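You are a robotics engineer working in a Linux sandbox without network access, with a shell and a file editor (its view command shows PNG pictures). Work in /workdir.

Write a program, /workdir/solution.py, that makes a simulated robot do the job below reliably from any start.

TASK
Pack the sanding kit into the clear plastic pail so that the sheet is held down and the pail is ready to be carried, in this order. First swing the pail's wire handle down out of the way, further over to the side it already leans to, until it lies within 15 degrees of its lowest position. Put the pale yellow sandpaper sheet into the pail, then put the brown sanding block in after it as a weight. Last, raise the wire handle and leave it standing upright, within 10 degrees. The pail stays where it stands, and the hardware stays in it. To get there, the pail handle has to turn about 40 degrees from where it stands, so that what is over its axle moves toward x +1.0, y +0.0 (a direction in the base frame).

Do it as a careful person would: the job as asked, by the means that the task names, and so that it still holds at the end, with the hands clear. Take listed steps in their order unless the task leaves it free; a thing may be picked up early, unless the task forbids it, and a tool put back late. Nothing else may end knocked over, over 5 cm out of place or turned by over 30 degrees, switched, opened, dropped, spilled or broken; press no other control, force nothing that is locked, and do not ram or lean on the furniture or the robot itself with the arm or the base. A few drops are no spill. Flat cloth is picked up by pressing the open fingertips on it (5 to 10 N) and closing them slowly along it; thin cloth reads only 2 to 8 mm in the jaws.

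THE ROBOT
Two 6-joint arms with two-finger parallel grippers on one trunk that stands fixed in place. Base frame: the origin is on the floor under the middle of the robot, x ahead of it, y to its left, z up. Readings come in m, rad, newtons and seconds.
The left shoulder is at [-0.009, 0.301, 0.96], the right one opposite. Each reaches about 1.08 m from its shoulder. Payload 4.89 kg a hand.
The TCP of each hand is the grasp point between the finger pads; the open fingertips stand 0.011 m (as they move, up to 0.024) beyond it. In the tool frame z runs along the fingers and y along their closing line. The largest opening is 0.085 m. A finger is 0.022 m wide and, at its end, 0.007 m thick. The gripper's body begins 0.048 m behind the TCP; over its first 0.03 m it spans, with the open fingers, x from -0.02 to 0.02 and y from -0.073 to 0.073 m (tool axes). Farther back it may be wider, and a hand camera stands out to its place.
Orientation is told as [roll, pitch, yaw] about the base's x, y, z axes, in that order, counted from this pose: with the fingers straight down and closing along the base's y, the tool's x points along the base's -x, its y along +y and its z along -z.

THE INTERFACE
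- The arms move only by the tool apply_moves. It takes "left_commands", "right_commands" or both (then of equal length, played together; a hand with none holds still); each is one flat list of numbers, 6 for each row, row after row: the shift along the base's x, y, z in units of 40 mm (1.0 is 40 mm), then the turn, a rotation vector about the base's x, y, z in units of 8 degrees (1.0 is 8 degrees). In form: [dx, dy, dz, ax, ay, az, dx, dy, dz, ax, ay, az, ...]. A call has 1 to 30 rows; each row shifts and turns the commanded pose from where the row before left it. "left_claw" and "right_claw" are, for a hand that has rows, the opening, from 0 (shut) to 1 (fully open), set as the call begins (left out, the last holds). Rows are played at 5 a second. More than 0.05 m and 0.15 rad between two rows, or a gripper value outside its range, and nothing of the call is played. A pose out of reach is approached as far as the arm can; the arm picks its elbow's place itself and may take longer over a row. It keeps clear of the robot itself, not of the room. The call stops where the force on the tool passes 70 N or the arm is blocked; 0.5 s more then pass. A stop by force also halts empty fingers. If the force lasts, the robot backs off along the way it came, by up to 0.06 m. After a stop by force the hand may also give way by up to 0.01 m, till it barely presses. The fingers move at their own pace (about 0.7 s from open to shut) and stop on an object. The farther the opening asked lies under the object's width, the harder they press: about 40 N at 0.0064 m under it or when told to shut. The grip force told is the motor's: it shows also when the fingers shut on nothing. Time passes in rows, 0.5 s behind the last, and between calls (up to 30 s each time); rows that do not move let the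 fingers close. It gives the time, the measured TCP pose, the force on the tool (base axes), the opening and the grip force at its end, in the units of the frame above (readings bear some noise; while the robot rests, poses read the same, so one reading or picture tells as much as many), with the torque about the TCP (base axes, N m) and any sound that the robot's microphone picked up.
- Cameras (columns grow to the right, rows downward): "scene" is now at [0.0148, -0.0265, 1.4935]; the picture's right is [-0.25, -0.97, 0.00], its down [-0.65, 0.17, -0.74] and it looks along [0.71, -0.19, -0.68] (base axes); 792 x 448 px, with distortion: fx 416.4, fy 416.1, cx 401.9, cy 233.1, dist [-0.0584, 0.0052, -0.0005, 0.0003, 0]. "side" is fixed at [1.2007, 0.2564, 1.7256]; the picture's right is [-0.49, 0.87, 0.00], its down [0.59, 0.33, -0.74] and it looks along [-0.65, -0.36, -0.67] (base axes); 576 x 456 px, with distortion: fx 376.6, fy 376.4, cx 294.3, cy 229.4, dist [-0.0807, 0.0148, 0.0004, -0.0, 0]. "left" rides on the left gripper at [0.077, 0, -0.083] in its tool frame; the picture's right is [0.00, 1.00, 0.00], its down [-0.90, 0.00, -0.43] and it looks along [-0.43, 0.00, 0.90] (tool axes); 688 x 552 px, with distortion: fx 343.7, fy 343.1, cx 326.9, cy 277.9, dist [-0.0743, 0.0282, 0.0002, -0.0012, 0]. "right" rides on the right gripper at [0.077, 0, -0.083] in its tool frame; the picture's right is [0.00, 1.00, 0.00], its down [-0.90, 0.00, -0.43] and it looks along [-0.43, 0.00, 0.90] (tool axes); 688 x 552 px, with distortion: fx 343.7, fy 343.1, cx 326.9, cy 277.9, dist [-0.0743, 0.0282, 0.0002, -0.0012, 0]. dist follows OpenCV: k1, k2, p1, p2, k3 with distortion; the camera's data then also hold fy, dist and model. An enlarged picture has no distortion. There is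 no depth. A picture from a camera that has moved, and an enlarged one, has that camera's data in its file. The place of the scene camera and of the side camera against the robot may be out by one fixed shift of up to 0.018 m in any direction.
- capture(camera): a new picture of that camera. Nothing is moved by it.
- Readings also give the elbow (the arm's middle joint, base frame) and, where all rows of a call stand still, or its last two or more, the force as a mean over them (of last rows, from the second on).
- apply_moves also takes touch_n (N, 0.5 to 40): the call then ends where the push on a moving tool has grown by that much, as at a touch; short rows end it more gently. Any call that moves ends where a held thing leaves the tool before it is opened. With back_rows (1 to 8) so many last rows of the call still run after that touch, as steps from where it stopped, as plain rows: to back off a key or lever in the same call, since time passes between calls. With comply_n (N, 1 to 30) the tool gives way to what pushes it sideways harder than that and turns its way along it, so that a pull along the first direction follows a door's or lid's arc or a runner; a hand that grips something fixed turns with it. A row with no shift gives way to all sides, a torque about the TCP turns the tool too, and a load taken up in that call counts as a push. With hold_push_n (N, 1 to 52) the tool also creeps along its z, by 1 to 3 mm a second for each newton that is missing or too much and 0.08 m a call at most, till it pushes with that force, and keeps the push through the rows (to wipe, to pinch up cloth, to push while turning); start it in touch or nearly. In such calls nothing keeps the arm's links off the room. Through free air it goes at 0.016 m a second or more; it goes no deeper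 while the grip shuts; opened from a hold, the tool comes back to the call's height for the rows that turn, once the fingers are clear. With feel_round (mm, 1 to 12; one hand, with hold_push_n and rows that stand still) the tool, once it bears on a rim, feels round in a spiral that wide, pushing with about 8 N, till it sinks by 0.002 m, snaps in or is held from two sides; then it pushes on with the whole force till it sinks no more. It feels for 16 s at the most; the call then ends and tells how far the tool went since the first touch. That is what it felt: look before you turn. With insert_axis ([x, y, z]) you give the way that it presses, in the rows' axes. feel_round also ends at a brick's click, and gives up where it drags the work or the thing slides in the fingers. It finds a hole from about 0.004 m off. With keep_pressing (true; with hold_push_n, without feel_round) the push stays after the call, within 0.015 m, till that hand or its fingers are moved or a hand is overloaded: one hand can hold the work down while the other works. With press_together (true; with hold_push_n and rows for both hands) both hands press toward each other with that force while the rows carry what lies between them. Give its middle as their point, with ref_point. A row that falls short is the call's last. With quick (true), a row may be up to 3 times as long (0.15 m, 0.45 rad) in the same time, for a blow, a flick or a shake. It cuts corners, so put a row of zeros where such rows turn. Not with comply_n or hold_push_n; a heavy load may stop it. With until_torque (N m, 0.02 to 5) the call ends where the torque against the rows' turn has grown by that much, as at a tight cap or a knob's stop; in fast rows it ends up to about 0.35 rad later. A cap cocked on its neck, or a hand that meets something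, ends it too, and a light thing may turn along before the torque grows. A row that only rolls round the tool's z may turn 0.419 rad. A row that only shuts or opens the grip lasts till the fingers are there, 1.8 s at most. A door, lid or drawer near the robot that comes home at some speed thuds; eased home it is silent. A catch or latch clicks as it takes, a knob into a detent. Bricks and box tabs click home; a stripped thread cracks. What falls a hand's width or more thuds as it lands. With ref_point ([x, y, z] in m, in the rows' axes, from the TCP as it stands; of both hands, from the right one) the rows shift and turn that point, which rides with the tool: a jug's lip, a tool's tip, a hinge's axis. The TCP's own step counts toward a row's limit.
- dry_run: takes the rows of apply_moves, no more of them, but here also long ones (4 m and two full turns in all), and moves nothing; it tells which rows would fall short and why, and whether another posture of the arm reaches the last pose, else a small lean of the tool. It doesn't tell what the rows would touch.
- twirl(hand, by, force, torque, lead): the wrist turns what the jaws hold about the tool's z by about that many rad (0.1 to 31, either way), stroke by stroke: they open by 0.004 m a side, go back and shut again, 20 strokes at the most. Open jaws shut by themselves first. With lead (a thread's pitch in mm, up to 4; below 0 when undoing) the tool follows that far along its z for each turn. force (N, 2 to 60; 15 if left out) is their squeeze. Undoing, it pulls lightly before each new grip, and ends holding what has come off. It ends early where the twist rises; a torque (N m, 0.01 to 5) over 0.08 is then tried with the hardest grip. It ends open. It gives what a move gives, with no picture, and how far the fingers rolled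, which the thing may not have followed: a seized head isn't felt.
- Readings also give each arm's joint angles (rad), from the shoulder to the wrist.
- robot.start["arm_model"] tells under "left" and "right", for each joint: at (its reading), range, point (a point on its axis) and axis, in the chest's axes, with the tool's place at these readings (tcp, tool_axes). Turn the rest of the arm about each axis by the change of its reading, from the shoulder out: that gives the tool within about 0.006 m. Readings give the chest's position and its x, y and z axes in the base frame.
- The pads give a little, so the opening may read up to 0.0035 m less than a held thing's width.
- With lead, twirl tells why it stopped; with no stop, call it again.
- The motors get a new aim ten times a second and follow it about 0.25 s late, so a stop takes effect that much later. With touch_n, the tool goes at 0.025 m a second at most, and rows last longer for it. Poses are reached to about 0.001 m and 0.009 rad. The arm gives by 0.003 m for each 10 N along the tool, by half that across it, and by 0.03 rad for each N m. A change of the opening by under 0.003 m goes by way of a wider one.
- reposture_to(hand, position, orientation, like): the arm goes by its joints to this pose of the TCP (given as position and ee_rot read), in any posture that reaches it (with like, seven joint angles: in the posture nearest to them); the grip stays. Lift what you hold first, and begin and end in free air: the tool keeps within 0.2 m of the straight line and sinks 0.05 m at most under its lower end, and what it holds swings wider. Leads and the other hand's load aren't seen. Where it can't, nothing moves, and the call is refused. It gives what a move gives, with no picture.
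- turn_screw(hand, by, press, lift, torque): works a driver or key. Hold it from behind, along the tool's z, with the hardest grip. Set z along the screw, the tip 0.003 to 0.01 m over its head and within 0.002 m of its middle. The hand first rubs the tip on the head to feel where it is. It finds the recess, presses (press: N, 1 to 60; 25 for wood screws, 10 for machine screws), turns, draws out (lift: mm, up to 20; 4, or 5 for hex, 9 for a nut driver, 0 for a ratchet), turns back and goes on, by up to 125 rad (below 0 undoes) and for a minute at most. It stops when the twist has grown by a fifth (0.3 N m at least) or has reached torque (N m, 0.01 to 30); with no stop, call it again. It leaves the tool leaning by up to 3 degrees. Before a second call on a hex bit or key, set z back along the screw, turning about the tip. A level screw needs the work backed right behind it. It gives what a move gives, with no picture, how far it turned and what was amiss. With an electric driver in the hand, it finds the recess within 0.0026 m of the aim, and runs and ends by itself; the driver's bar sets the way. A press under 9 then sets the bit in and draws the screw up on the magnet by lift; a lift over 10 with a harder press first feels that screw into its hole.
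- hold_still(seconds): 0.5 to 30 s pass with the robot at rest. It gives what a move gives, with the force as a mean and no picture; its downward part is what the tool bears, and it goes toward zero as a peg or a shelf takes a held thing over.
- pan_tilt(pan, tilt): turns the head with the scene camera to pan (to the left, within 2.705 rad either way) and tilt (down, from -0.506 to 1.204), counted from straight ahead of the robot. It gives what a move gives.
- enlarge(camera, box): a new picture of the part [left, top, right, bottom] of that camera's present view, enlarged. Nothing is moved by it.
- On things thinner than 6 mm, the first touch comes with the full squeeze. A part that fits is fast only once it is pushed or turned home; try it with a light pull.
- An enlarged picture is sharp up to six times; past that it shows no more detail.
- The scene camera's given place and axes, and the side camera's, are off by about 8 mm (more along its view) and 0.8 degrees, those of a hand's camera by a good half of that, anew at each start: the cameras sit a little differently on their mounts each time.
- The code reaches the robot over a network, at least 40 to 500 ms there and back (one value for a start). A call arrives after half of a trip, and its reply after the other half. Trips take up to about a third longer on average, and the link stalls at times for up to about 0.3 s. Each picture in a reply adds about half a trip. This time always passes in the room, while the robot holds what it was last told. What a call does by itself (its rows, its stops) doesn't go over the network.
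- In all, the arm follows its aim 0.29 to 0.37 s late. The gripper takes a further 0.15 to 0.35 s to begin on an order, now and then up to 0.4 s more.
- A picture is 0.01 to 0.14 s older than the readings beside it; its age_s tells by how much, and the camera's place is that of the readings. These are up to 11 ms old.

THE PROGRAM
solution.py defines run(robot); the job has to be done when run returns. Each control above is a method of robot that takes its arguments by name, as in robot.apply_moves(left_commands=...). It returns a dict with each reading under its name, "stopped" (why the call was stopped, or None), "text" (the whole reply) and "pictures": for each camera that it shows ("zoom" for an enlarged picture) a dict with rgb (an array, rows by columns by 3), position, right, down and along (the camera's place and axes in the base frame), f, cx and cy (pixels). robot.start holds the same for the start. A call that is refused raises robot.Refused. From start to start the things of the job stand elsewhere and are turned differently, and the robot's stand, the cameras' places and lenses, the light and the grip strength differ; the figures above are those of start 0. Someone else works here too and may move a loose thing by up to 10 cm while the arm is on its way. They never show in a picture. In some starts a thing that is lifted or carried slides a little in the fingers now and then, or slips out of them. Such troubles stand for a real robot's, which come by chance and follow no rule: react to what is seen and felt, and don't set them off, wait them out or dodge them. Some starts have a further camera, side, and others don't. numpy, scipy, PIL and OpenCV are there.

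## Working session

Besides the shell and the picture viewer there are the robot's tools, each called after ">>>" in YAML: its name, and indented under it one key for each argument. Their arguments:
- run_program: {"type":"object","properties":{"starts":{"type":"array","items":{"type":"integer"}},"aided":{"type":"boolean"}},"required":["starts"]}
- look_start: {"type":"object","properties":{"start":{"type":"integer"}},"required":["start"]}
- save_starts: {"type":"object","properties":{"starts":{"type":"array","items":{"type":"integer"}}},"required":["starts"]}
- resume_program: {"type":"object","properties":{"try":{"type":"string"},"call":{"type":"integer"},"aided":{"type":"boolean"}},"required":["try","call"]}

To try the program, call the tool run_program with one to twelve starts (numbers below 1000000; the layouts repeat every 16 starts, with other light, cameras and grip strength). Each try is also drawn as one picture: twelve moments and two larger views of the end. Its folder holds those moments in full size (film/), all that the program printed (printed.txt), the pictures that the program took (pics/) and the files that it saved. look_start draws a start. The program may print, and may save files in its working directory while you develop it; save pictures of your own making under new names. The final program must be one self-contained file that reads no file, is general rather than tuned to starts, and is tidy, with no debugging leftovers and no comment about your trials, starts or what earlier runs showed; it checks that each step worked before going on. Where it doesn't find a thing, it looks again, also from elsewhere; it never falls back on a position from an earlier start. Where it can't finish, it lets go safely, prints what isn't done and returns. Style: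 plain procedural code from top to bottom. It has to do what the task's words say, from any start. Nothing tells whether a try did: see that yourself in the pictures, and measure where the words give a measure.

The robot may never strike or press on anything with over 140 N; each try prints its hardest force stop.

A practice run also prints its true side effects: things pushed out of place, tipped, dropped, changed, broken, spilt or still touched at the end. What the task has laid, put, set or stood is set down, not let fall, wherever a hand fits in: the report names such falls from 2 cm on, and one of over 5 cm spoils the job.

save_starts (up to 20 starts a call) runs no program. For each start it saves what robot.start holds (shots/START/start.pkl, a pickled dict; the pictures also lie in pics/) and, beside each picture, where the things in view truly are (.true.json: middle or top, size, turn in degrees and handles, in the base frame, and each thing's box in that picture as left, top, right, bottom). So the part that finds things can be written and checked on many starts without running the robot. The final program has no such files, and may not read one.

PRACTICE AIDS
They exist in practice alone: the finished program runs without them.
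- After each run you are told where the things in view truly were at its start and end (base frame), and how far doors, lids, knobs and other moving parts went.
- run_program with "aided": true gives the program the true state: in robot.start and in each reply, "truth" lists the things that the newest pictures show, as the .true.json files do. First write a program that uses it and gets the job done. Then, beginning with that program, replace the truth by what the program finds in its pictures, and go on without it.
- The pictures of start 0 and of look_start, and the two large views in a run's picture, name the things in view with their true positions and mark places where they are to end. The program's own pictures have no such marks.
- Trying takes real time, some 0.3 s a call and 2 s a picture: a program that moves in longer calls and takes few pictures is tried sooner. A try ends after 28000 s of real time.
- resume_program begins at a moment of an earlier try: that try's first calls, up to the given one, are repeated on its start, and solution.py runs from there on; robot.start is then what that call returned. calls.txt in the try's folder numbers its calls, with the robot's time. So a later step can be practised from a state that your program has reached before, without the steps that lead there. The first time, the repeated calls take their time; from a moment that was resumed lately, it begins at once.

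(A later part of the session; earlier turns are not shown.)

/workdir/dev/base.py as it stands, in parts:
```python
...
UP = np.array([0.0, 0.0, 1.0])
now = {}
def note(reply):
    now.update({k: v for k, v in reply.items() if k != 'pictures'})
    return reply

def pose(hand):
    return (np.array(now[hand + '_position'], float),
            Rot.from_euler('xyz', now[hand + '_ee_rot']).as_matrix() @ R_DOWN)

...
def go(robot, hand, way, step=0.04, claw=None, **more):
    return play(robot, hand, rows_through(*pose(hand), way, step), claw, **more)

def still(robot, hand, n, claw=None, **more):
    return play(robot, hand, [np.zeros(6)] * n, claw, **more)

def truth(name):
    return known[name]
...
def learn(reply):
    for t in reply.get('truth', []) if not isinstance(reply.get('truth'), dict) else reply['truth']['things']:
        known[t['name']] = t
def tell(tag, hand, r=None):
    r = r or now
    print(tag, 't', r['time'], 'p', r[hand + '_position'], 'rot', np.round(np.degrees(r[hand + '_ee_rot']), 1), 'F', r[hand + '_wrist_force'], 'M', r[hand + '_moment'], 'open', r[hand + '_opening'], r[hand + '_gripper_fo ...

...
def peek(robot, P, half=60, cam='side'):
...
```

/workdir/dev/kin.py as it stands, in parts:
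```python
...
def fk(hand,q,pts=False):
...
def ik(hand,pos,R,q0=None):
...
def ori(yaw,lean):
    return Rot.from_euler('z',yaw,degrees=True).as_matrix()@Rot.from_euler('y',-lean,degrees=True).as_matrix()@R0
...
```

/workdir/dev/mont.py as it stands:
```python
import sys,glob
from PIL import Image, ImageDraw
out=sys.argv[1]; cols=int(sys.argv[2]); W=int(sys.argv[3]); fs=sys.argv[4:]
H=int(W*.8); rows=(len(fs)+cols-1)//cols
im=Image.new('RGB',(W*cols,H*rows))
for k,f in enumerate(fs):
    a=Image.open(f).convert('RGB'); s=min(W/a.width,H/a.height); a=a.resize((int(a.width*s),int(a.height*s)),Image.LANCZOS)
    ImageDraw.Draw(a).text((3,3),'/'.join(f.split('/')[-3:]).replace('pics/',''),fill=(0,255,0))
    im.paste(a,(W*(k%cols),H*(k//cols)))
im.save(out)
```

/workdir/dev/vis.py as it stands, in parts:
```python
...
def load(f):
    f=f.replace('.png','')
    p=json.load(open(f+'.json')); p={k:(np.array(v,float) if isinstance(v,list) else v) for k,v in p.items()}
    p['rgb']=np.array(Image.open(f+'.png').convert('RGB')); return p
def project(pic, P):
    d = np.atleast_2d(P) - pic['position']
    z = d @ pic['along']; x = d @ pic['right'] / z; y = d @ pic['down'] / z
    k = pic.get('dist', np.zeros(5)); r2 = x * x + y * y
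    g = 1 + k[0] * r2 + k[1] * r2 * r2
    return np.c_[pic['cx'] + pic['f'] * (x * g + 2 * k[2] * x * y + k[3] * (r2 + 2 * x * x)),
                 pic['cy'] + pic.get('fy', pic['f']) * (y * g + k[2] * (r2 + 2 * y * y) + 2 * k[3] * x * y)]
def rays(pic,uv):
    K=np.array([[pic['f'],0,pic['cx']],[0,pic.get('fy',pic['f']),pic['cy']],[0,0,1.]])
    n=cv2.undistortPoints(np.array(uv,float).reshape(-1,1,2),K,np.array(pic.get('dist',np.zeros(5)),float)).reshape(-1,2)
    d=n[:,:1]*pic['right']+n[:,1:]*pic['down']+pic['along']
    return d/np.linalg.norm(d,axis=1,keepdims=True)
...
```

View /workdir/m.png

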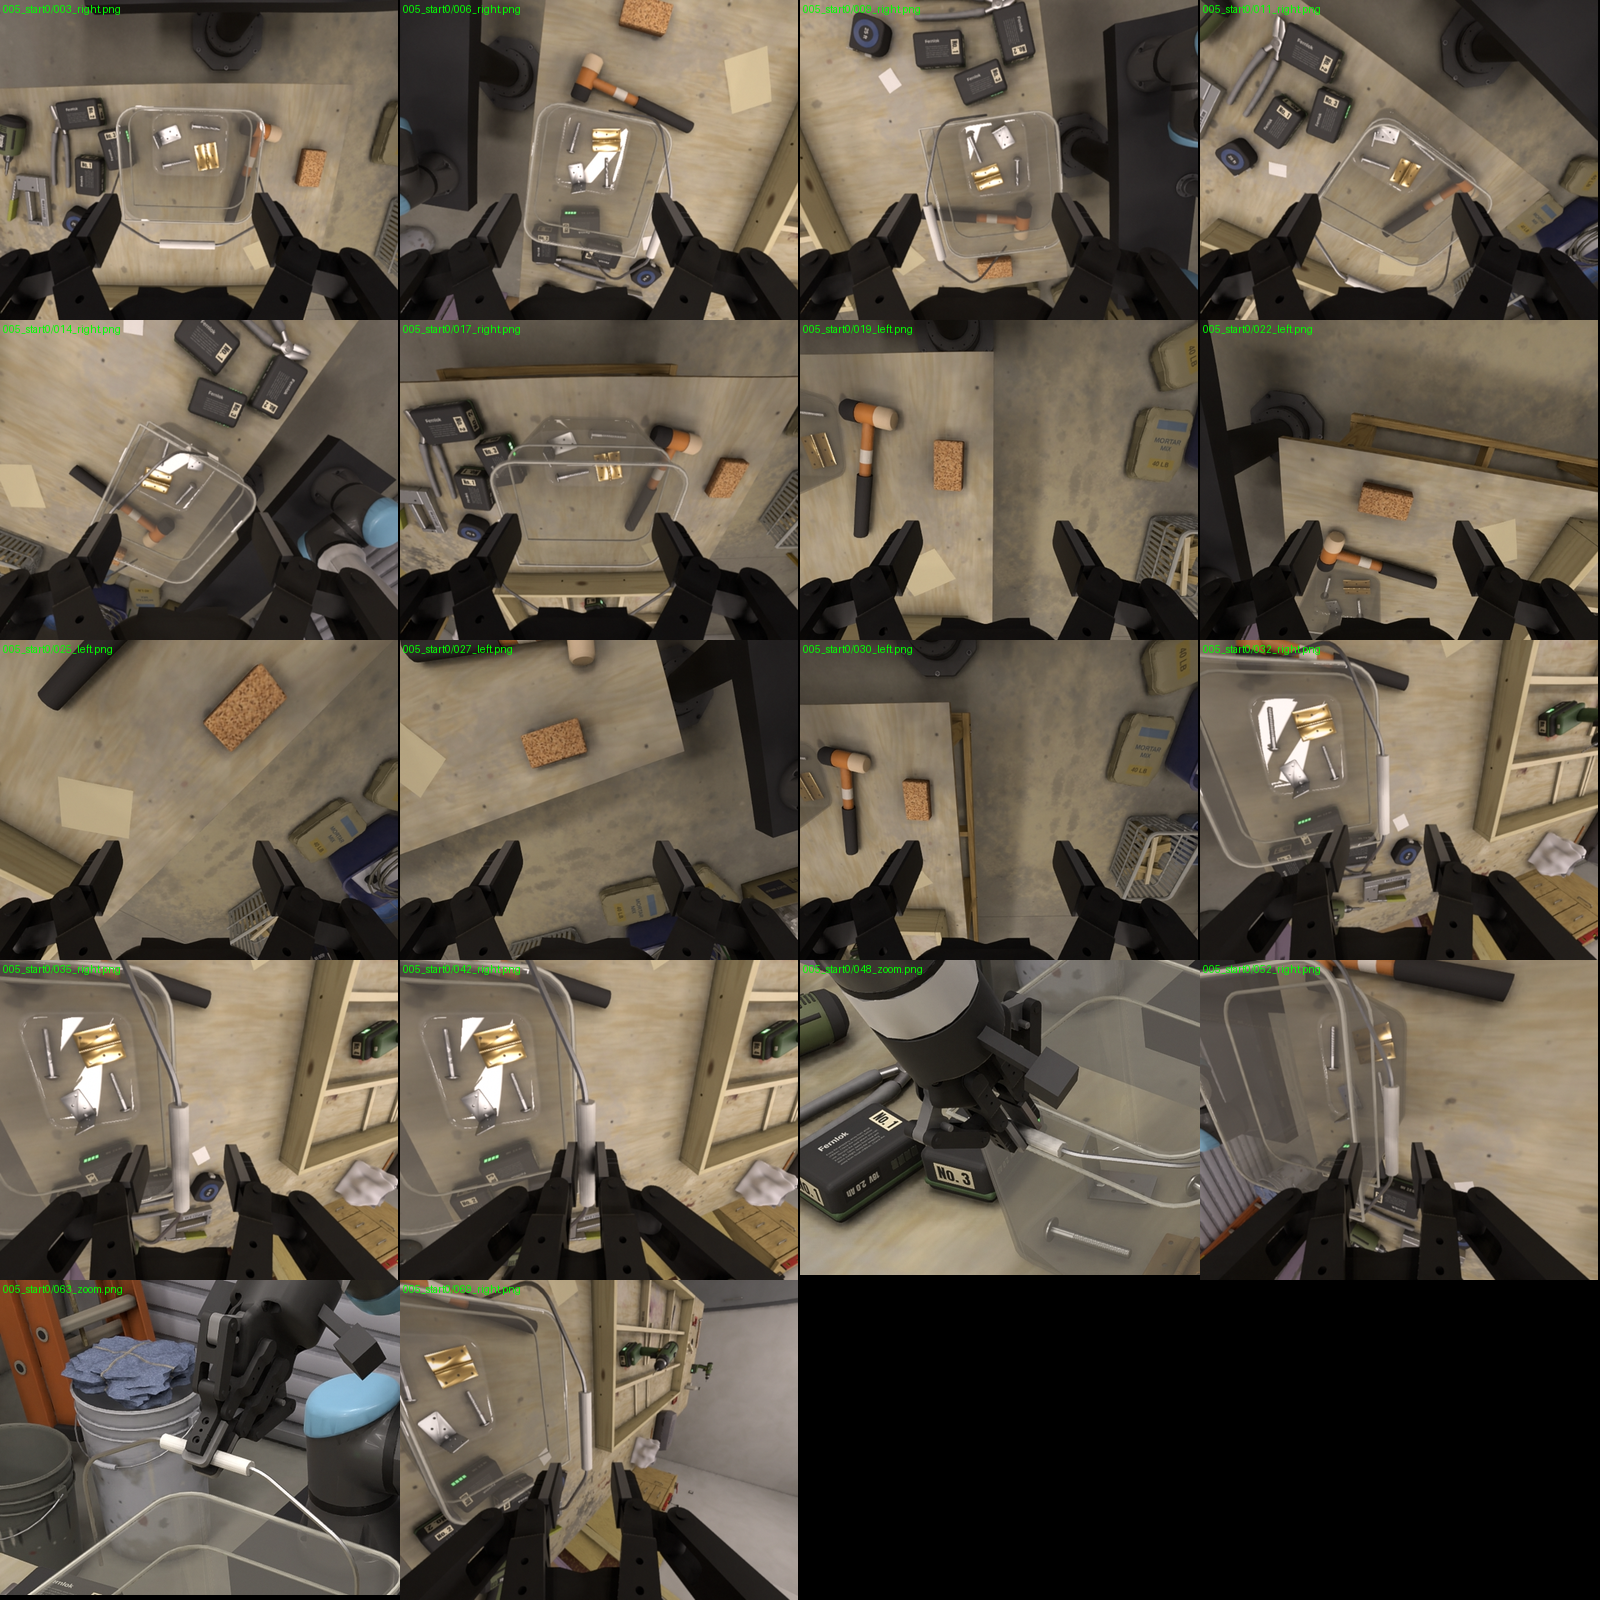

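```bash
cd /workdir; cat > dev/cal.py <<'E'
import sys; sys.path.insert(0,'/workdir/dev')
from vis import *
from scipy.spatial.transform import Rotation as Rot
from scipy.optimize import least_squares
import itertools,time
def axes(p): return np.c_[p['right'],p['down'],p['along']]
def corrected(p,c):
    A=axes(p); B=A@Rot.from_rotvec(c[:3]).as_matrix()
    return dict(p,position=p['position']+A@c[3:],right=B[:,0],down=B[:,1],along=B[:,2])
def feats(p):
    g=cv2.cvtColor(p['rgb'],cv2.COLOR_RGB2GRAY)
    k,d=cv2.SIFT_create(1500,contrastThreshold=0.015,enable_precise_upscale=True).detectAndCompute(g,None)
    uv=np.array([q.pt for q in k]); d=np.sqrt(d/d.sum(1,keepdims=True))
    return rays(p,uv)@axes(p),d
def calibrate(pics,verbose=True):
    F=[feats(p) for p in pics]; pairs=[]
    for i,j in itertools.combinations(range(len(pics)),2):
        m=cv2.BFMatcher().knnMatch(F[i][1],F[j][1],k=2)
        g=np.array([(a.queryIdx,a.trainIdx) for a,b in m if a.distance<0.75*b.distance]).reshape(-1,2)
        a,b=F[i][0][g[:,0]],F[j][0][g[:,1]]
        ok=np.linalg.norm(a-b,axis=1)>0.01
        pairs.append((i,j,a[ok],b[ok]))
    def meet(c):
        P=[corrected(p,c) for p in pics]; E=[];X=[]
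        for i,j,a,b in pairs:
            a=a@axes(P[i]).T; b=b@axes(P[j]).T; t=P[j]['position']-P[i]['position']
            n=np.cross(a,b); nn=(n*n).sum(1)
            s=(np.cross(t,b)*n).sum(1)/nn; u=(np.cross(t,a)*n).sum(1)/nn
            E.append(n@t/np.sqrt((np.cross(t,a)**2).sum(1)+(np.cross(t,b)**2).sum(1))*P[i]['f']); X.append(np.where(((s>0)&(u>0))[:,None],P[i]['position']+s[:,None]*a,np.nan))
        return np.concatenate(E),np.concatenate(X)
    c=np.zeros(6); sig=np.array([.008]*3+[.004]*3)
    for gate,sc in ((15,3),(4,1),(1.5,.4)):
        e,X=meet(c); ok=(abs(e)<gate)&np.isfinite(X[:,0])
        r=least_squares(lambda c:np.r_[meet(c)[0][ok],0.5*c/sig],c,x_scale=sig,loss='soft_l1',f_scale=sc); c=r.x
    e,X=meet(c); ok=(abs(e)<1)&np.isfinite(X[:,0]); z=X[ok,2]
    zz=z[abs(z-.9)<.012]
    if verbose: print('n',len(e),ok.sum(),'med',np.median(abs(e[ok])).round(2),'deg',np.degrees(c[:3]).round(2),'mm',(c[3:]*1e3).round(1),'table',len(zz),np.median(zz).round(4))
    return c
if __name__=='__main__':
    np.set_printoptions(precision=4,suppress=True)
    L=lambda ns,h:[load(f'runs/005_start0/pics/{n:03d}_{h}') for n in ns]
    t=time.time()
    for ns in ([0,3,6,9,11,14,17,32],[0,3,6,9],[3,6,9],[0,3,6],[0,11,14,17],[0,3,9,17]): print(ns); calibrate(L(ns,'right'))
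    for ns in ([0,19,22,25,27,30],[0,19,22,27],[0,19,22],[0,19,25]): print(ns); calibrate(L(ns,'left'))
    print(time.time()-t)
E
python3 dev/cal.py; python3 -c "import cv2;print(cv2.__version__)"
```

```text
[0, 3, 6, 9, 11, 14, 17, 32]
n 2063 1150 med 0.14 deg [-0.18 -0.47  0.48] mm [ 3.5  1.2 -8.1] table 326 0.9001
[0, 3, 6, 9]
n 419 247 med 0.11 deg [-0.15 -0.39  0.19] mm [ 3.  -0.7  2.2] table 80 0.8937
[3, 6, 9]
n 207 119 med 0.1 deg [-0.17 -0.26 -0.21] mm [ 1.8 -0.3 -0.1] table 40 0.8952
[0, 3, 6]
n 254 160 med 0.1 deg [-0.22 -0.38  0.2 ] mm [ 2.7 -1.7  0.7] table 53 0.8951
[0, 11, 14, 17]
n 552 332 med 0.12 deg [-0.19 -0.51  0.52] mm [ 3.9  1.5 -8.9] table 65 0.9011
[0, 3, 9, 17]
n 609 417 med 0.14 deg [-0.22 -0.49  0.53] mm [ 3.8  0.9 -8.1] table 98 0.9009
[0, 19, 22, 25, 27, 30]
n 1806 1454 med 0.1 deg [ 0.44 -0.23  0.06] mm [ 1.6 -2.3 -8.2] table 225 0.8992
[0, 19, 22, 27]
n 661 524 med 0.08 deg [ 0.43 -0.21  0.04] mm [ 1.5 -2.4 -8.3] table 94 0.8999
[0, 19, 22]
n 285 215 med 0.1 deg [ 0.39 -0.09 -0.07] mm [ 0.3 -4.1 -3.5] table 46 0.8974
[0, 19, 25]
n 382 296 med 0.1 deg [ 0.37 -0.13 -0.18] mm [ 1.9 -1.8 -3.1] table 50 0.8982
15.947259902954102
4.12.0
```

```bash
cd /workdir; cat > dev/model.py <<'E'
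from cal import *
import pickle
np.set_printoptions(precision=4,suppress=True)
L=lambda ns,h:[load(f'runs/005_start0/pics/{n:03d}_{h}') for n in ns]
ns=[0,3,6,9,11,14,17,32,35]
c=calibrate(L(ns[:-1],'right'))
P=[corrected(p,c) for p in L(ns,'right')]
C=np.array([.57,-.245,0]); y=np.radians(-1.8); u=np.array([np.cos(y),np.sin(y),0]); a=np.array([-np.sin(y),np.cos(y),0]); Z=np.array([0,0,1.])
def rect(p,o,e1,e2,g1,g2):
    A,B=np.meshgrid(g1,g2); X=o+A[...,None]*e1+B[...,None]*e2
    uv=project(p,X.reshape(-1,3)).reshape(*A.shape,2).astype(np.float32)
    return cv2.remap(p['rgb'],uv[...,0],uv[...,1],cv2.INTER_CUBIC)
g=np.arange(-.15,.15,.0006)
def grid(im,g1,g2):
    im=im.copy()
    for v in np.arange(-.15,.2,.05):
        i=int(round((v-g1[0])/(g1[1]-g1[0]))); j=int(round((v-g2[0])/(g2[1]-g2[0])))
        if 0<=i<len(g1): im[::4,i]=(0,255,0)
        if 0<=j<len(g2): im[j,::4]=(0,255,0)
    return im
out=[]
for z in (1.1235,1.075,0.903):
    out.append(grid(np.mean([rect(p,C+z*Z,a,u,g,g) for p in P[1:7]],0).astype(np.uint8),g,g))
th=np.radians(35); g2=g+.06
o2=[grid(rect(P[k],C+1.1*Z,a,np.sin(th)*u+np.cos(th)*Z,g,g2),g,g2) for k in (1,3,7)]
Image.fromarray(np.vstack([np.hstack(out),np.hstack(o2)])).save('m.png')
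pickle.dump(c,open('dev/c0.pkl','wb'))
E
python3 dev/model.py
```

```text
n 2063 1150 med 0.14 deg [-0.18 -0.47  0.48] mm [ 3.5  1.2 -8.1] table 326 0.9001
```

View /workdir/m.png

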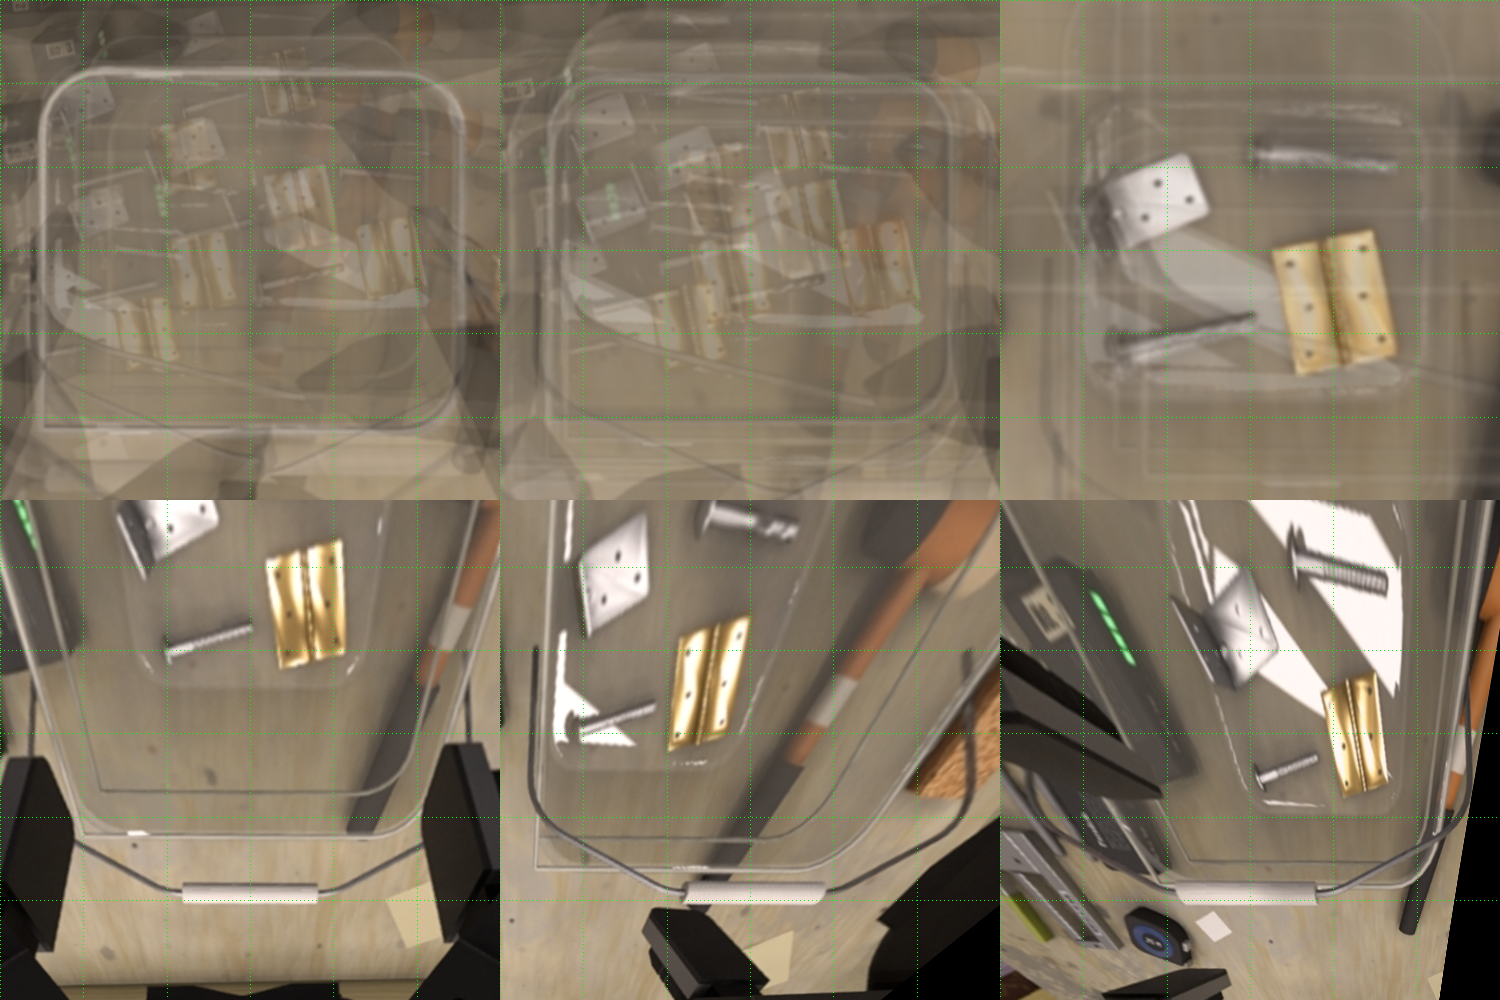

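```bash
cd /workdir; cat > dev/reach.py <<'E'
from kin import *
np.set_printoptions(precision=3,suppress=True,linewidth=150)
def lean_to(az,l,yaw):
    az=np.radians(az); ax=np.array([np.sin(az),-np.cos(az),0])
    return Rot.from_rotvec(ax*np.radians(l)).as_matrix()@ori(yaw,0)
for xy in ((.57,-.235),(.52,-.185)):
  for az in (-52,-90):
    for z in (1.22,1.18,1.12,1.06,1.0,.95):
        for l in range(-10,45,2):
            q,e=ik('left',np.array([*xy,z]),lean_to(az,l,88))
            if e<1e-4 and q[3]>.25: break
        P=fk('left',q,True)[2]
        print(xy,az,z,l,q,'elbow z',P[3][2].round(3),'j4',P[4],P[5])
for xy in ((.94,.02),(.89,.07),(.89,.12)):
  for z in (.92,1.0,1.05):
    for l in range(0,45,2):
        q,e=ik('left',np.array([*xy,z]),lean_to(-62,l,118))
        if e<1e-4 and q[3]>.2: break
    print(xy,z,l,q)
E
cd dev; python3 reach.py
```

```text
(0.57, -0.235) -52 1.22 16 [0.733 0.78  0.    0.361 1.416 1.523 2.276] elbow z 1.262 j4 [ 0.542 -0.024  1.425] [ 0.457 -0.118  1.425]
(0.57, -0.235) -52 1.18 10 [0.739 0.859 0.    0.281 1.312 1.542 2.277] elbow z 1.238 j4 [ 0.557 -0.042  1.401] [ 0.471 -0.136  1.401]
(0.57, -0.235) -52 1.12 4 [0.744 0.898 0.    0.336 1.303 1.559 2.28 ] elbow z 1.225 j4 [ 0.572 -0.061  1.355] [ 0.486 -0.154  1.355]
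(0.57, -0.235) -52 1.06 -2 [0.749 0.967 0.    0.335 1.268 1.576 2.285] elbow z 1.201 j4 [ 0.588 -0.081  1.305] [ 0.502 -0.174  1.305]
(0.57, -0.235) -52 1.0 -8 [0.754 1.068 0.    0.275 1.205 1.592 2.291] elbow z 1.165 j4 [ 0.605 -0.101  1.253] [ 0.518 -0.194  1.253]
(0.57, -0.235) -52 0.95 -10 [0.755 1.074 0.    0.388 1.289 1.597 2.293] elbow z 1.163 j4 [ 0.611 -0.108  1.206] [ 0.524 -0.201  1.206]
(0.57, -0.235) -90 1.22 20 [0.667 0.791 0.    0.34  1.353 1.299 2.234] elbow z 1.259 j4 [0.572 0.008 1.425] [ 0.493 -0.092  1.425]
(0.57, -0.235) -90 1.18 14 [0.692 0.827 0.    0.347 1.332 1.383 2.243] elbow z 1.248 j4 [ 0.575 -0.016  1.399] [ 0.494 -0.113  1.399]
(0.57, -0.235) -90 1.12 4 [0.732 0.93  0.    0.267 1.245 1.519 2.269] elbow z 1.214 j4 [ 0.58  -0.057  1.357] [ 0.496 -0.151  1.357]
(0.57, -0.235) -90 1.06 -4 [0.762 1.008 0.    0.252 1.212 1.621 2.299] elbow z 1.187 j4 [ 0.585 -0.091  1.306] [ 0.498 -0.183  1.306]
(0.57, -0.235) -90 1.0 -10 [0.783 1.06  0.    0.297 1.234 1.694 2.327] elbow z 1.168 j4 [ 0.589 -0.117  1.251] [ 0.5   -0.207  1.251]
(0.57, -0.235) -90 0.95 -10 [0.783 1.021 0.    0.502 1.4   1.694 2.327] elbow z 1.182 j4 [ 0.589 -0.117  1.201] [ 0.5   -0.207  1.201]
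(0.52, -0.185) -52 1.22 4 [0.74  0.721 0.    0.387 1.176 1.559 2.276] elbow z 1.279 j4 [ 0.521 -0.011  1.455] [ 0.436 -0.104  1.455]
(0.52, -0.185) -52 1.18 -2 [0.745 0.788 0.    0.346 1.1   1.576 2.281] elbow z 1.26 j4 [ 0.538 -0.031  1.425] [ 0.452 -0.124  1.425]
(0.52, -0.185) -52 1.12 -10 [0.752 0.882 0.    0.309 1.018 1.598 2.291] elbow z 1.23 j4 [ 0.561 -0.058  1.376] [ 0.474 -0.151  1.376]
(0.52, -0.185) -52 1.06 -10 [0.752 0.799 0.    0.62  1.247 1.598 2.291] elbow z 1.256 j4 [ 0.561 -0.058  1.316] [ 0.474 -0.151  1.316]
(0.52, -0.185) -52 1.0 -10 [0.752 0.784 0.    0.8   1.412 1.598 2.291] elbow z 1.261 j4 [ 0.561 -0.058  1.256] [ 0.474 -0.151  1.256]
(0.52, -0.185) -52 0.95 -10 [0.752 0.796 0.    0.908 1.531 1.598 2.291] elbow z 1.257 j4 [ 0.561 -0.058  1.206] [ 0.474 -0.151  1.206]
(0.52, -0.185) -90 1.22 4 [0.727 0.748 0.    0.33  1.125 1.519 2.264] elbow z 1.272 j4 [ 0.53  -0.007  1.457] [ 0.445 -0.102  1.457]
(0.52, -0.185) -90 1.18 -4 [0.76  0.828 0.    0.27  1.049 1.621 2.297] elbow z 1.248 j4 [ 0.535 -0.041  1.426] [ 0.447 -0.133  1.426]
(0.52, -0.185) -90 1.12 -10 [0.783 0.817 0.    0.443 1.136 1.694 2.327] elbow z 1.251 j4 [ 0.539 -0.067  1.371] [ 0.45  -0.157  1.371]
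(0.52, -0.185) -90 1.06 -10 [0.783 0.763 0.    0.697 1.336 1.694 2.327] elbow z 1.267 j4 [ 0.539 -0.067  1.311] [ 0.45  -0.157  1.311]
(0.52, -0.185) -90 1.0 -10 [0.783 0.756 0.    0.862 1.494 1.694 2.327] elbow z 1.269 j4 [ 0.539 -0.067  1.251] [ 0.45  -0.157  1.251]
(0.52, -0.185) -90 0.95 -10 [0.783 0.772 0.    0.963 1.611 1.694 2.327] elbow z 1.265 j4 [ 0.539 -0.067  1.201] [ 0.45  -0.157  1.201]
(0.94, 0.02) 0.92 20 [0.222 1.259 0.    0.225 1.717 1.309 2.312]
(0.94, 0.02) 1.0 26 [0.202 1.177 0.    0.227 1.705 1.226 2.314]
(0.94, 0.02) 1.05 32 [0.182 1.097 0.    0.306 1.774 1.143 2.323]
(0.89, 0.07) 0.92 2 [0.243 1.188 0.    0.279 1.49  1.545 2.303]
(0.89, 0.07) 1.0 8 [0.221 1.118 0.    0.235 1.445 1.465 2.285]
(0.89, 0.07) 1.05 14 [0.199 1.038 0.    0.293 1.488 1.383 2.273]
(0.89, 0.12) 0.92 0 [0.195 1.109 0.    0.43  1.539 1.571 2.254]
(0.89, 0.12) 1.0 4 [0.179 1.084 0.    0.286 1.413 1.516 2.24 ]
(0.89, 0.12) 1.05 10 [0.156 1.015 0.    0.314 1.435 1.432 2.223]
```

```bash
cd /workdir; cat >> dev/base.py <<'E'

def hpose(piv, u, th, lam, side=1):
    th, lam = np.radians([th, lam])
    z = np.sin(lam) * u - np.cos(lam) * UP
    x = side * np.cross(UP, u)
    R = np.c_[x, np.cross(z, x), z]
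    c = piv + 0.146 * (np.sin(th) * u + np.cos(th) * UP)
    return c - z * 0.010, R

def short(tag):
    print('   ', tag, truth('pail handle')['now'], truth('clear pail')['centre'], truth('clear pail')['yaw'], truth('clear pail')['tilt'])
E
cat > dev/e5.py <<'E'

def run(robot):
    note(robot.start); learn(robot.start)
    h = truth('pail handle'); piv = np.array(h['pivot']); a = np.array(h['axis']); a /= np.linalg.norm(a); u = np.cross(a, UP)
    c = piv * [1, 1, 0]
    go(robot, 'left', [([0.5, 0.25, 1.3], ori(60))])
    p, R = hpose(piv, u, 35, 20)
    go(robot, 'right', [(p - R[:, 2] * 0.07, R), (p, R)], claw=0.5); tell('pre', 'right')
    still(robot, 'right', 3, claw=0.11); tell('grip', 'right')
    go(robot, 'right', [hpose(piv, u, t, 55 - t) for t in np.linspace(35, 77, 15)[1:]]); tell('down', 'right')
    still(robot, 'right', 3, claw=0.45)
    p, R = pose('right')
    go(robot, 'right', [(p + [-.02, 0, 0.1], R), (c + [-.08, -.25, 1.28], ori(60, 10))], claw=.45); tell('off', 'right')
    still(robot, 'right', 1, claw=1)
    learn(robot.capture(camera='right')); short('off')
    s = np.array(truth('sandpaper sheet')['centre'])
    R = ori(118, -20)
    p = s - R[:, 2] * 0.016
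    go(robot, 'left', [([0.8, 0.1, 1.1], R), (p + [0, 0, 0.03], R)], claw=0.82); tell('over', 'left')
    robot.capture(camera='left')
    r = go(robot, 'left', [(p + [0, 0, 0.012], R), (p - [0, 0, 0.01], R)], step=0.004, touch_n=4); tell('touch', 'left')
    for cl in (.7, .57, .43, .28, .12, 0):
        r = still(robot, 'left', 2, claw=cl, hold_push_n=7); tell('c%.1f' % cl, 'left')
    p, R = pose('left')
    go(robot, 'left', [(p + [-0.01, 0, 0.04], R), (p + [-.15, 0, .15], R), ([c[0] + .03, c[1] + .26, 1.2], ori(88, -18)), (c + [0, .015, 1.2], ori(88, -18))], step=0.03); tell('over pail', 'left')
    learn(robot.capture(camera='right')); print(truth('sandpaper sheet'))
    robot.capture(camera='left')
    go(robot, 'left', [(c + [0, .015, 1.13], ori(88, -8)), (c + [0, .015, 1.07], ori(88, -2)), (c + [0, .015, 1.0], ori(88, 0))], step=0.02); tell('in', 'left')
    peek(robot, c + [0, 0, 1.0], 70, 'scene'); print(truth('sandpaper sheet')); short('in')
    for z in (.98, .965, .955, .945):
        go(robot, 'left', [(c + [0, .015, z], ori(88, 0))] * 4, step=0.005, touch_n=3); tell(z, 'left')
        peek(robot, c + [0, 0, 1.0], 70, 'side'); print(truth('sandpaper sheet')); short('in')
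        if now['stopped']: break
    robot.capture(camera='left')
    still(robot, 'left', 3, claw=0.7); tell('open', 'left')
    learn(robot.capture(camera='left')); print(truth('sandpaper sheet'))
    go(robot, 'left', [(c + [0, .015, 1.06], ori(88, -2))], step=0.02)
    learn(robot.capture(camera='left')); print(truth('sandpaper sheet'))
    go(robot, 'left', [(c + [0, .015, 1.13], ori(88, -8)), (c + [0, .015, 1.2], ori(88, -18))], step=0.02)
    learn(robot.capture(camera='left')); print(truth('sandpaper sheet')); short('out')
E
cat dev/base.py dev/e5.py > solution.py
```

```text
(no output)
```

>>> run_program:
  starts: [0]
  aided: true

```text
start 0: the program ran to its end; ended at 80 s after 37 calls; force stops 0; side effects: none; picture: runs/006_start0/film.png
truly, at the start (base frame, m): pail handle middle [0.642, -0.247, 1.203], turned to 35.0 degrees (shut -80.0, open 80.0); sandpaper sheet middle [0.94, 0.02, 0.9]; clear pail middle [0.57, -0.245, 1.012], turned 88.0 degrees; sanding block middle [0.635, 0.11, 0.915], turned 176.0 degrees
truly, at the end (base frame, m): pail handle middle [0.695, -0.249, 1.122], turned to 80.0 degrees (shut -80.0, open 80.0); sandpaper sheet middle [0.567, -0.229, 0.918]; clear pail middle [0.571, -0.245, 1.012], turned 88.0 degrees; sanding block middle [0.635, 0.11, 0.915], turned 176.0 degrees; coach bolt middle [0.517, -0.204, 0.916], turned 82.0 degrees; angle bracket middle [0.539, -0.304, 0.934], turned 110.0 degrees; coach bolt middle [0.62, -0.287, 0.916], turned 100.0 degrees; hinge middle [0.6, -0.182, 0.907], turned 100.0 degrees; two-faced mallet middle [0.656, -0.085, 0.921], turned 166.0 degrees; number 3 battery pack middle [0.57, -0.445, 0.925], turned -170.0 degrees; number 1 battery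 pack middle [0.65, -0.535, 0.925], turned 172.0 degrees; paper scrap middle [0.8, -0.5, 0.901]; number 2 battery pack middle [0.475, -0.535, 0.925], turned 95.0 degrees; tape measure lock middle [0.823, -0.561, 0.921], slid to 0.0 (shut 0.0, open 0.01)
truly, parts that move: pail handle turns from -80 (shut) to 80 (open) degrees: 35 at the start, 35 to 80 on the way, 80 at the end; tape measure lock slides from 0 (shut) to 10 (open) mm: 0 at the start, 0 to 0 on the way, 0 at the end; tape measure hook slides from 0 (shut) to 1000 (open) mm: -0 at the start, -0 to -0 on the way, -0 at the end
 55.8 p [0.5702, -0.2294, 0.9997] rot [ 0.   0.2 87.9] F [-0.5, 0.1, -0.6] M [-0.04, 0.02, 0.01] open 0.0016 15.4 stop None
{'name': 'sandpaper sheet', 'centre': [0.569, -0.229, 0.98], 'corners': [[0.542, -0.163, 0.986], [0.562, -0.303, 0.983], [0.583, -0.291, 0.94], [0.583, -0.156, 0.978]], 'top_z': 1.026}
    in 80.0 [0.571, -0.245, 1.012] 88.0 0
0.98 t 59.2 p [0.5701, -0.23, 0.9801] rot [-0.1 -0.3 88. ] F [-0.3, 1.1, 0.0] M [0.02, -0.02, -0.01] open 0.0016 15.8 stop None
{'name': 'sandpaper sheet', 'centre': [0.568, -0.23, 0.96], 'corners': [[0.542, -0.164, 0.967], [0.562, -0.304, 0.963], [0.583, -0.291, 0.92], [0.583, -0.157, 0.959]], 'top_z': 1.007}
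    in 80.0 [0.571, -0.245, 1.012] 88.0 0
0.965 t 62.5 p [0.57, -0.2296, 0.9649] rot [ 0.   0.2 88. ] F [0.0, 0.3, 0.1] M [0.02, -0.02, 0.03] open 0.0016 16.2 stop None
{'name': 'sandpaper sheet', 'centre': [0.568, -0.23, 0.945], 'corners': [[0.541, -0.163, 0.951], [0.563, -0.304, 0.948], [0.583, -0.291, 0.905], [0.583, -0.157, 0.943]], 'top_z': 0.991}
    in 80.0 [0.571, -0.245, 1.012] 88.0 0
0.955 t 65.4 p [0.5701, -0.2295, 0.9554] rot [ 0.   0.2 88. ] F [-0.2, -0.3, -0.1] M [0.0, -0.01, 0.01] open 0.0016 15.9 stop None
{'name': 'sandpaper sheet', 'centre': [0.568, -0.23, 0.936], 'corners': [[0.541, -0.164, 0.942], [0.542, -0.289, 0.907], [0.587, -0.293, 0.904], [0.583, -0.157, 0.934]], 'top_z': 0.982}
    in 80.0 [0.571, -0.245, 1.012] 88.0 0
0.945 t 68.5 p [0.57, -0.2304, 0.9446] rot [-0.1 -0.3 88. ] F [-0.9, 0.7, 0.1] M [0.01, 0.01, -0.02] open 0.0016 15.7 stop None
{'name': 'sandpaper sheet', 'centre': [0.569, -0.231, 0.927], 'corners': [[0.541, -0.164, 0.932], [0.535, -0.288, 0.908], [0.58, -0.304, 0.927], [0.587, -0.159, 0.925]], 'top_z': 0.972}
    in 80.0 [0.571, -0.245, 1.012] 88.0 0
open t 72.3 p [0.5701, -0.2305, 0.9441] rot [ 0.2 -0.3 88. ] F [-0.1, -0.3, -0.1] M [0.0, 0.0, -0.02] open 0.059 0.0 stop None
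{'name': 'sandpaper sheet', 'centre': [0.567, -0.229, 0.918], 'corners': [[0.529, -0.295, 0.908], [0.591, -0.3, 0.906], [0.606, -0.162, 0.915], [0.535, -0.161, 0.914]], 'top_z': 0.941}
{'name': 'sandpaper sheet', 'centre': [0.567, -0.229, 0.918], 'corners': [[0.529, -0.295, 0.908], [0.591, -0.3, 0.906], [0.606, -0.162, 0.915], [0.535, -0.161, 0.914]], 'top_z': 0.941}
{'name': 'sandpaper sheet', 'centre': [0.567, -0.229, 0.918], 'corners': [[0.529, -0.295, 0.908], [0.591, -0.3, 0.906], [0.606, -0.162, 0.915], [0.535, -0.161, 0.914]], 'top_z': 0.941}
    out 80.0 [0.571, -0.245, 1.012] 88.0 0
```

```bash
cd /workdir; d=$(ls -d runs/* | tail -1); cut -c1-200 $d/printed.txt | head -22; python3 dev/mont.py m.png 4 400 $(ls $d/pics/*.png | grep -v 000_); tail -3 $d/calls.txt
```

```text
pre t 7.1 p [0.6503, -0.2475, 1.2287] rot [ 19.8   0.1 -91.8] F [0.1, -0.4, -0.4] M [-0.01, 0.02, 0.01] open 0.0425 0.0 stop None
grip t 9.4 p [0.6502, -0.2477, 1.2284] rot [ 19.8   0.1 -91.8] F [0.1, -0.3, -0.5] M [0.0, -0.04, 0.02] open 0.0114 8.1 stop None
down t 13.4 p [0.7165, -0.2492, 1.1411] rot [-22.   -0.1 -91.7] F [-1.7, 0.0, -0.1] M [-0.01, -0.02, 0.02] open 0.0114 7.9 stop None
off t 17.0 p [0.705, -0.2492, 1.196] rot [-21.6  -0.1 -91.7] F [-0.3, -0.7, -0.2] M [-0.03, 0.04, -0.02] open 0.0378 0.0 stop None
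    off 80.0 [0.571, -0.245, 1.012] 88.0 0
over t 24.4 p [0.9358, 0.0262, 0.945] rot [ -0.3  19.8 118. ] F [0.3, -0.1, -0.3] M [-0.04, 0.03, 0.0] open 0.0703 0.1 stop None
touch t 28.2 p [0.938, 0.024, 0.9199] rot [1.000e-01 2.020e+01 1.181e+02] F [0.2, -0.7, 1.4] M [0.0, -0.02, -0.01] open 0.0703 0.3 stop stopped in row 10 (left hand): the force on the tool changed by 
c0.7 t 30.3 p [0.9383, 0.0232, 0.9226] rot [  0.   20.5 118.1] F [-0.3, -1.5, 8.1] M [-0.04, 0.1, 0.01] open 0.0581 2.8 stop None
c0.6 t 32.3 p [0.9378, 0.0232, 0.9242] rot [  0.   20.3 118.1] F [0.2, -1.1, 7.7] M [-0.12, 0.07, 0.03] open 0.0491 1.7 stop None
c0.4 t 34.4 p [0.938, 0.0238, 0.926] rot [  0.   20.4 118.1] F [0.1, -0.8, 8.6] M [-0.06, 0.05, 0.0] open 0.0361 1.4 stop None
c0.3 t 36.6 p [0.9374, 0.0244, 0.9273] rot [1.000e-01 2.050e+01 1.181e+02] F [-0.3, 0.7, 8.5] M [-0.02, 0.02, 0.03] open 0.0228 0.7 stop None
c0.1 t 38.6 p [0.9374, 0.0249, 0.9277] rot [ -0.3  20.4 118. ] F [-0.5, 0.6, 7.7] M [0.02, -0.01, 0.01] open 0.0088 1.5 stop None
c0.0 t 44.9 p [0.9377, 0.0248, 0.9274] rot [-1.00e-01  2.02e+01  1.18e+02] F [-0.2, 0.3, 7.4] M [0.01, 0.02, 0.01] open 0.0016 15.9 stop None
over pail t 51.0 p [0.5699, -0.2299, 1.1954] rot [ 0.2 18.1 88.3] F [-0.4, 0.1, 0.1] M [-0.03, -0.02, 0.03] open 0.0016 16.0 stop None
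{'name': 'sandpaper sheet', 'centre': [0.568, -0.236, 1.176], 'corners': [[0.541, -0.171, 1.162], [0.549, -0.303, 1.154], [0.583, -0.307, 1.157], [0.583, -0.167, 1.152]], 'top_z': 1.204}
in t 55.8 p [0.5702, -0.2294, 0.9997] rot [ 0.   0.2 87.9] F [-0.5, 0.1, -0.6] M [-0.04, 0.02, 0.01] open 0.0016 15.4 stop None
{'name': 'sandpaper sheet', 'centre': [0.569, -0.229, 0.98], 'corners': [[0.542, -0.163, 0.986], [0.562, -0.303, 0.983], [0.583, -0.291, 0.94], [0.583, -0.156, 0.978]], 'top_z': 1.026}
    in 80.0 [0.571, -0.245, 1.012] 88.0 0
0.98 t 59.2 p [0.5701, -0.23, 0.9801] rot [-0.1 -0.3 88. ] F [-0.3, 1.1, 0.0] M [0.02, -0.02, -0.01] open 0.0016 15.8 stop None
{'name': 'sandpaper sheet', 'centre': [0.568, -0.23, 0.96], 'corners': [[0.542, -0.164, 0.967], [0.562, -0.304, 0.963], [0.583, -0.291, 0.92], [0.583, -0.157, 0.959]], 'top_z': 1.007}
    in 80.0 [0.571, -0.245, 1.012] 88.0 0
0.965 t 62.5 p [0.57, -0.2296, 0.9649] rot [ 0.   0.2 88. ] F [0.0, 0.3, 0.1] M [0.02, -0.02, 0.03] open 0.0016 16.2 stop None
35 75.8 s capture
36 78.8 s apply_moves
37 79.3 s capture
```

View /workdir/m.png

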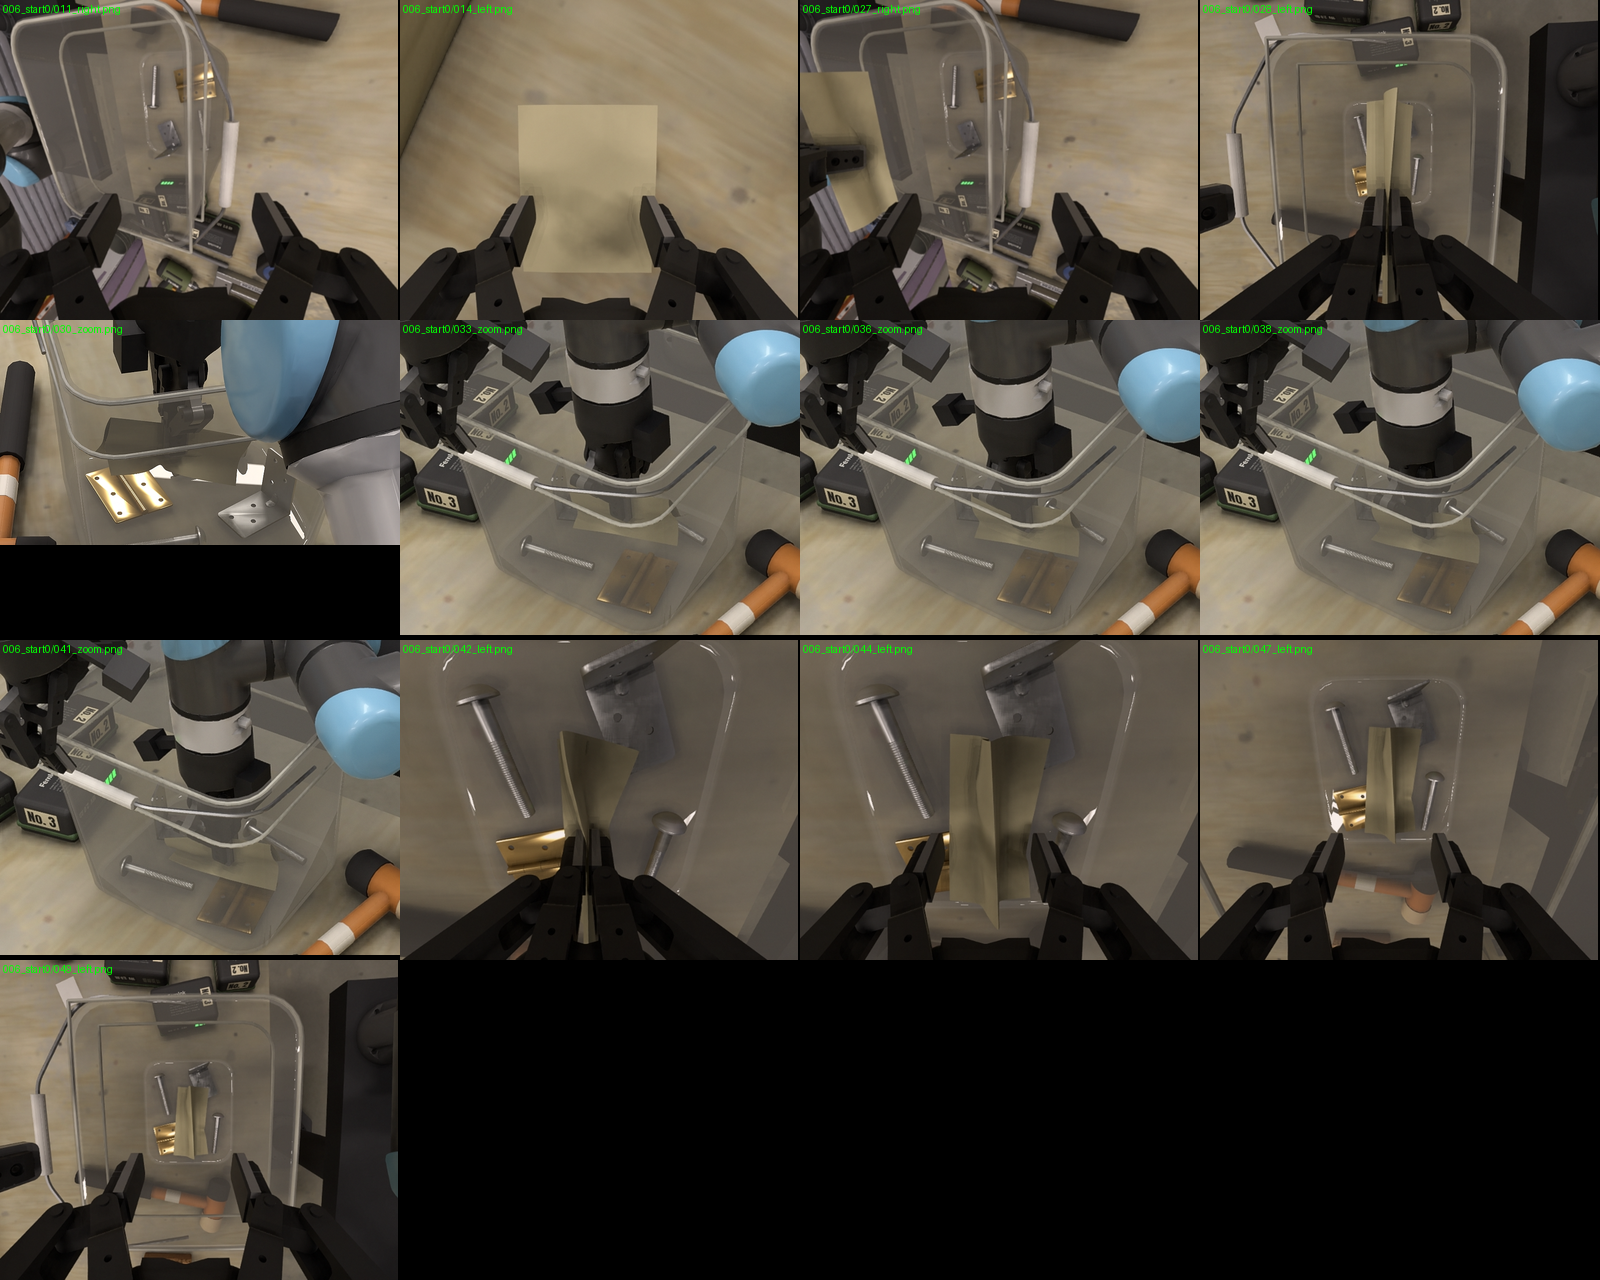

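```bash
cd /workdir; cat > dev/e6.py <<'E'
import pickle
def run(robot):
    robot.start['pictures'] = pickle.load(open('/workdir/shots/0/start.pkl', 'rb'))['pictures'] if False else robot.start['pictures']
    note(robot.hold_still(seconds=0.5))
    for cam in ('side', 'scene'):
        r = robot.capture(camera=cam); learn(r); robot.start['pictures'][cam] = r['pictures'][cam]
    c = np.array([0.571, -0.245, 0]); b = np.array([0.635, 0.11, 0.915])
    r = go(robot, 'right', [([.66, -.33, 1.21], ori(-90, 0)), (c + [-.1, -.25, 1.28], ori(0, 0))]); print(r['text'][:200]); tell('off', 'right')
    R = ori(-4)
    go(robot, 'left', [([.6, .05, 1.2], ori(60, 0)), (b + [0, 0, .1], R), (b + [0, 0, .008], R)], claw=1); tell('at', 'left')
    still(robot, 'left', 3, claw=0.5); tell('grip', 'left')
    robot.capture(camera='left')
    go(robot, 'left', [(b + [0, 0, .1], R), ([c[0], c[1] + .28, 1.19], ori(88, -16)), (c + [0, .015, 1.19], ori(88, -16))], step=0.03); tell('over pail', 'left')
    robot.capture(camera='left')
    go(robot, 'left', [(c + [0, .015, 1.13], ori(88, -8)), (c + [0, .015, 1.07], ori(88, -2)), (c + [0, .015, .975], ori(88, 0))], step=0.02); tell('in', 'left')
    for z in (.955, .945, .938, .932, .925):
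        go(robot, 'left', [(c + [0, .015, z], ori(88, 0))] * 4, step=0.004, touch_n=4); tell(z, 'left')
        stop = now['stopped']
        peek(robot, c + [0, 0, .95], 45, 'side'); print(truth('sandpaper sheet')['top_z'], truth('sanding block')); short('in')
        if stop: break
    robot.capture(camera='left')
    still(robot, 'left', 3, claw=0.88); tell('open', 'left')
    learn(robot.capture(camera='left')); print(truth('sandpaper sheet'), truth('sanding block'))
    go(robot, 'left', [(c + [0, .015, 1.06], ori(88, -2))], step=0.02)
    learn(robot.capture(camera='left')); print(truth('sandpaper sheet'))
    go(robot, 'left', [(c + [0, .015, 1.13], ori(88, -8)), (c + [0, .015, 1.19], ori(88, -18))], step=0.02)
    learn(robot.capture(camera='left')); print(truth('sandpaper sheet'), truth('sanding block')); short('out')
    peek(robot, c + [0, 0, .93], 35, 'side'); peek(robot, c + [0, 0, .93], 60, 'scene')
E
cat dev/base.py dev/e6.py > solution.py
```

```text
(no output)
```

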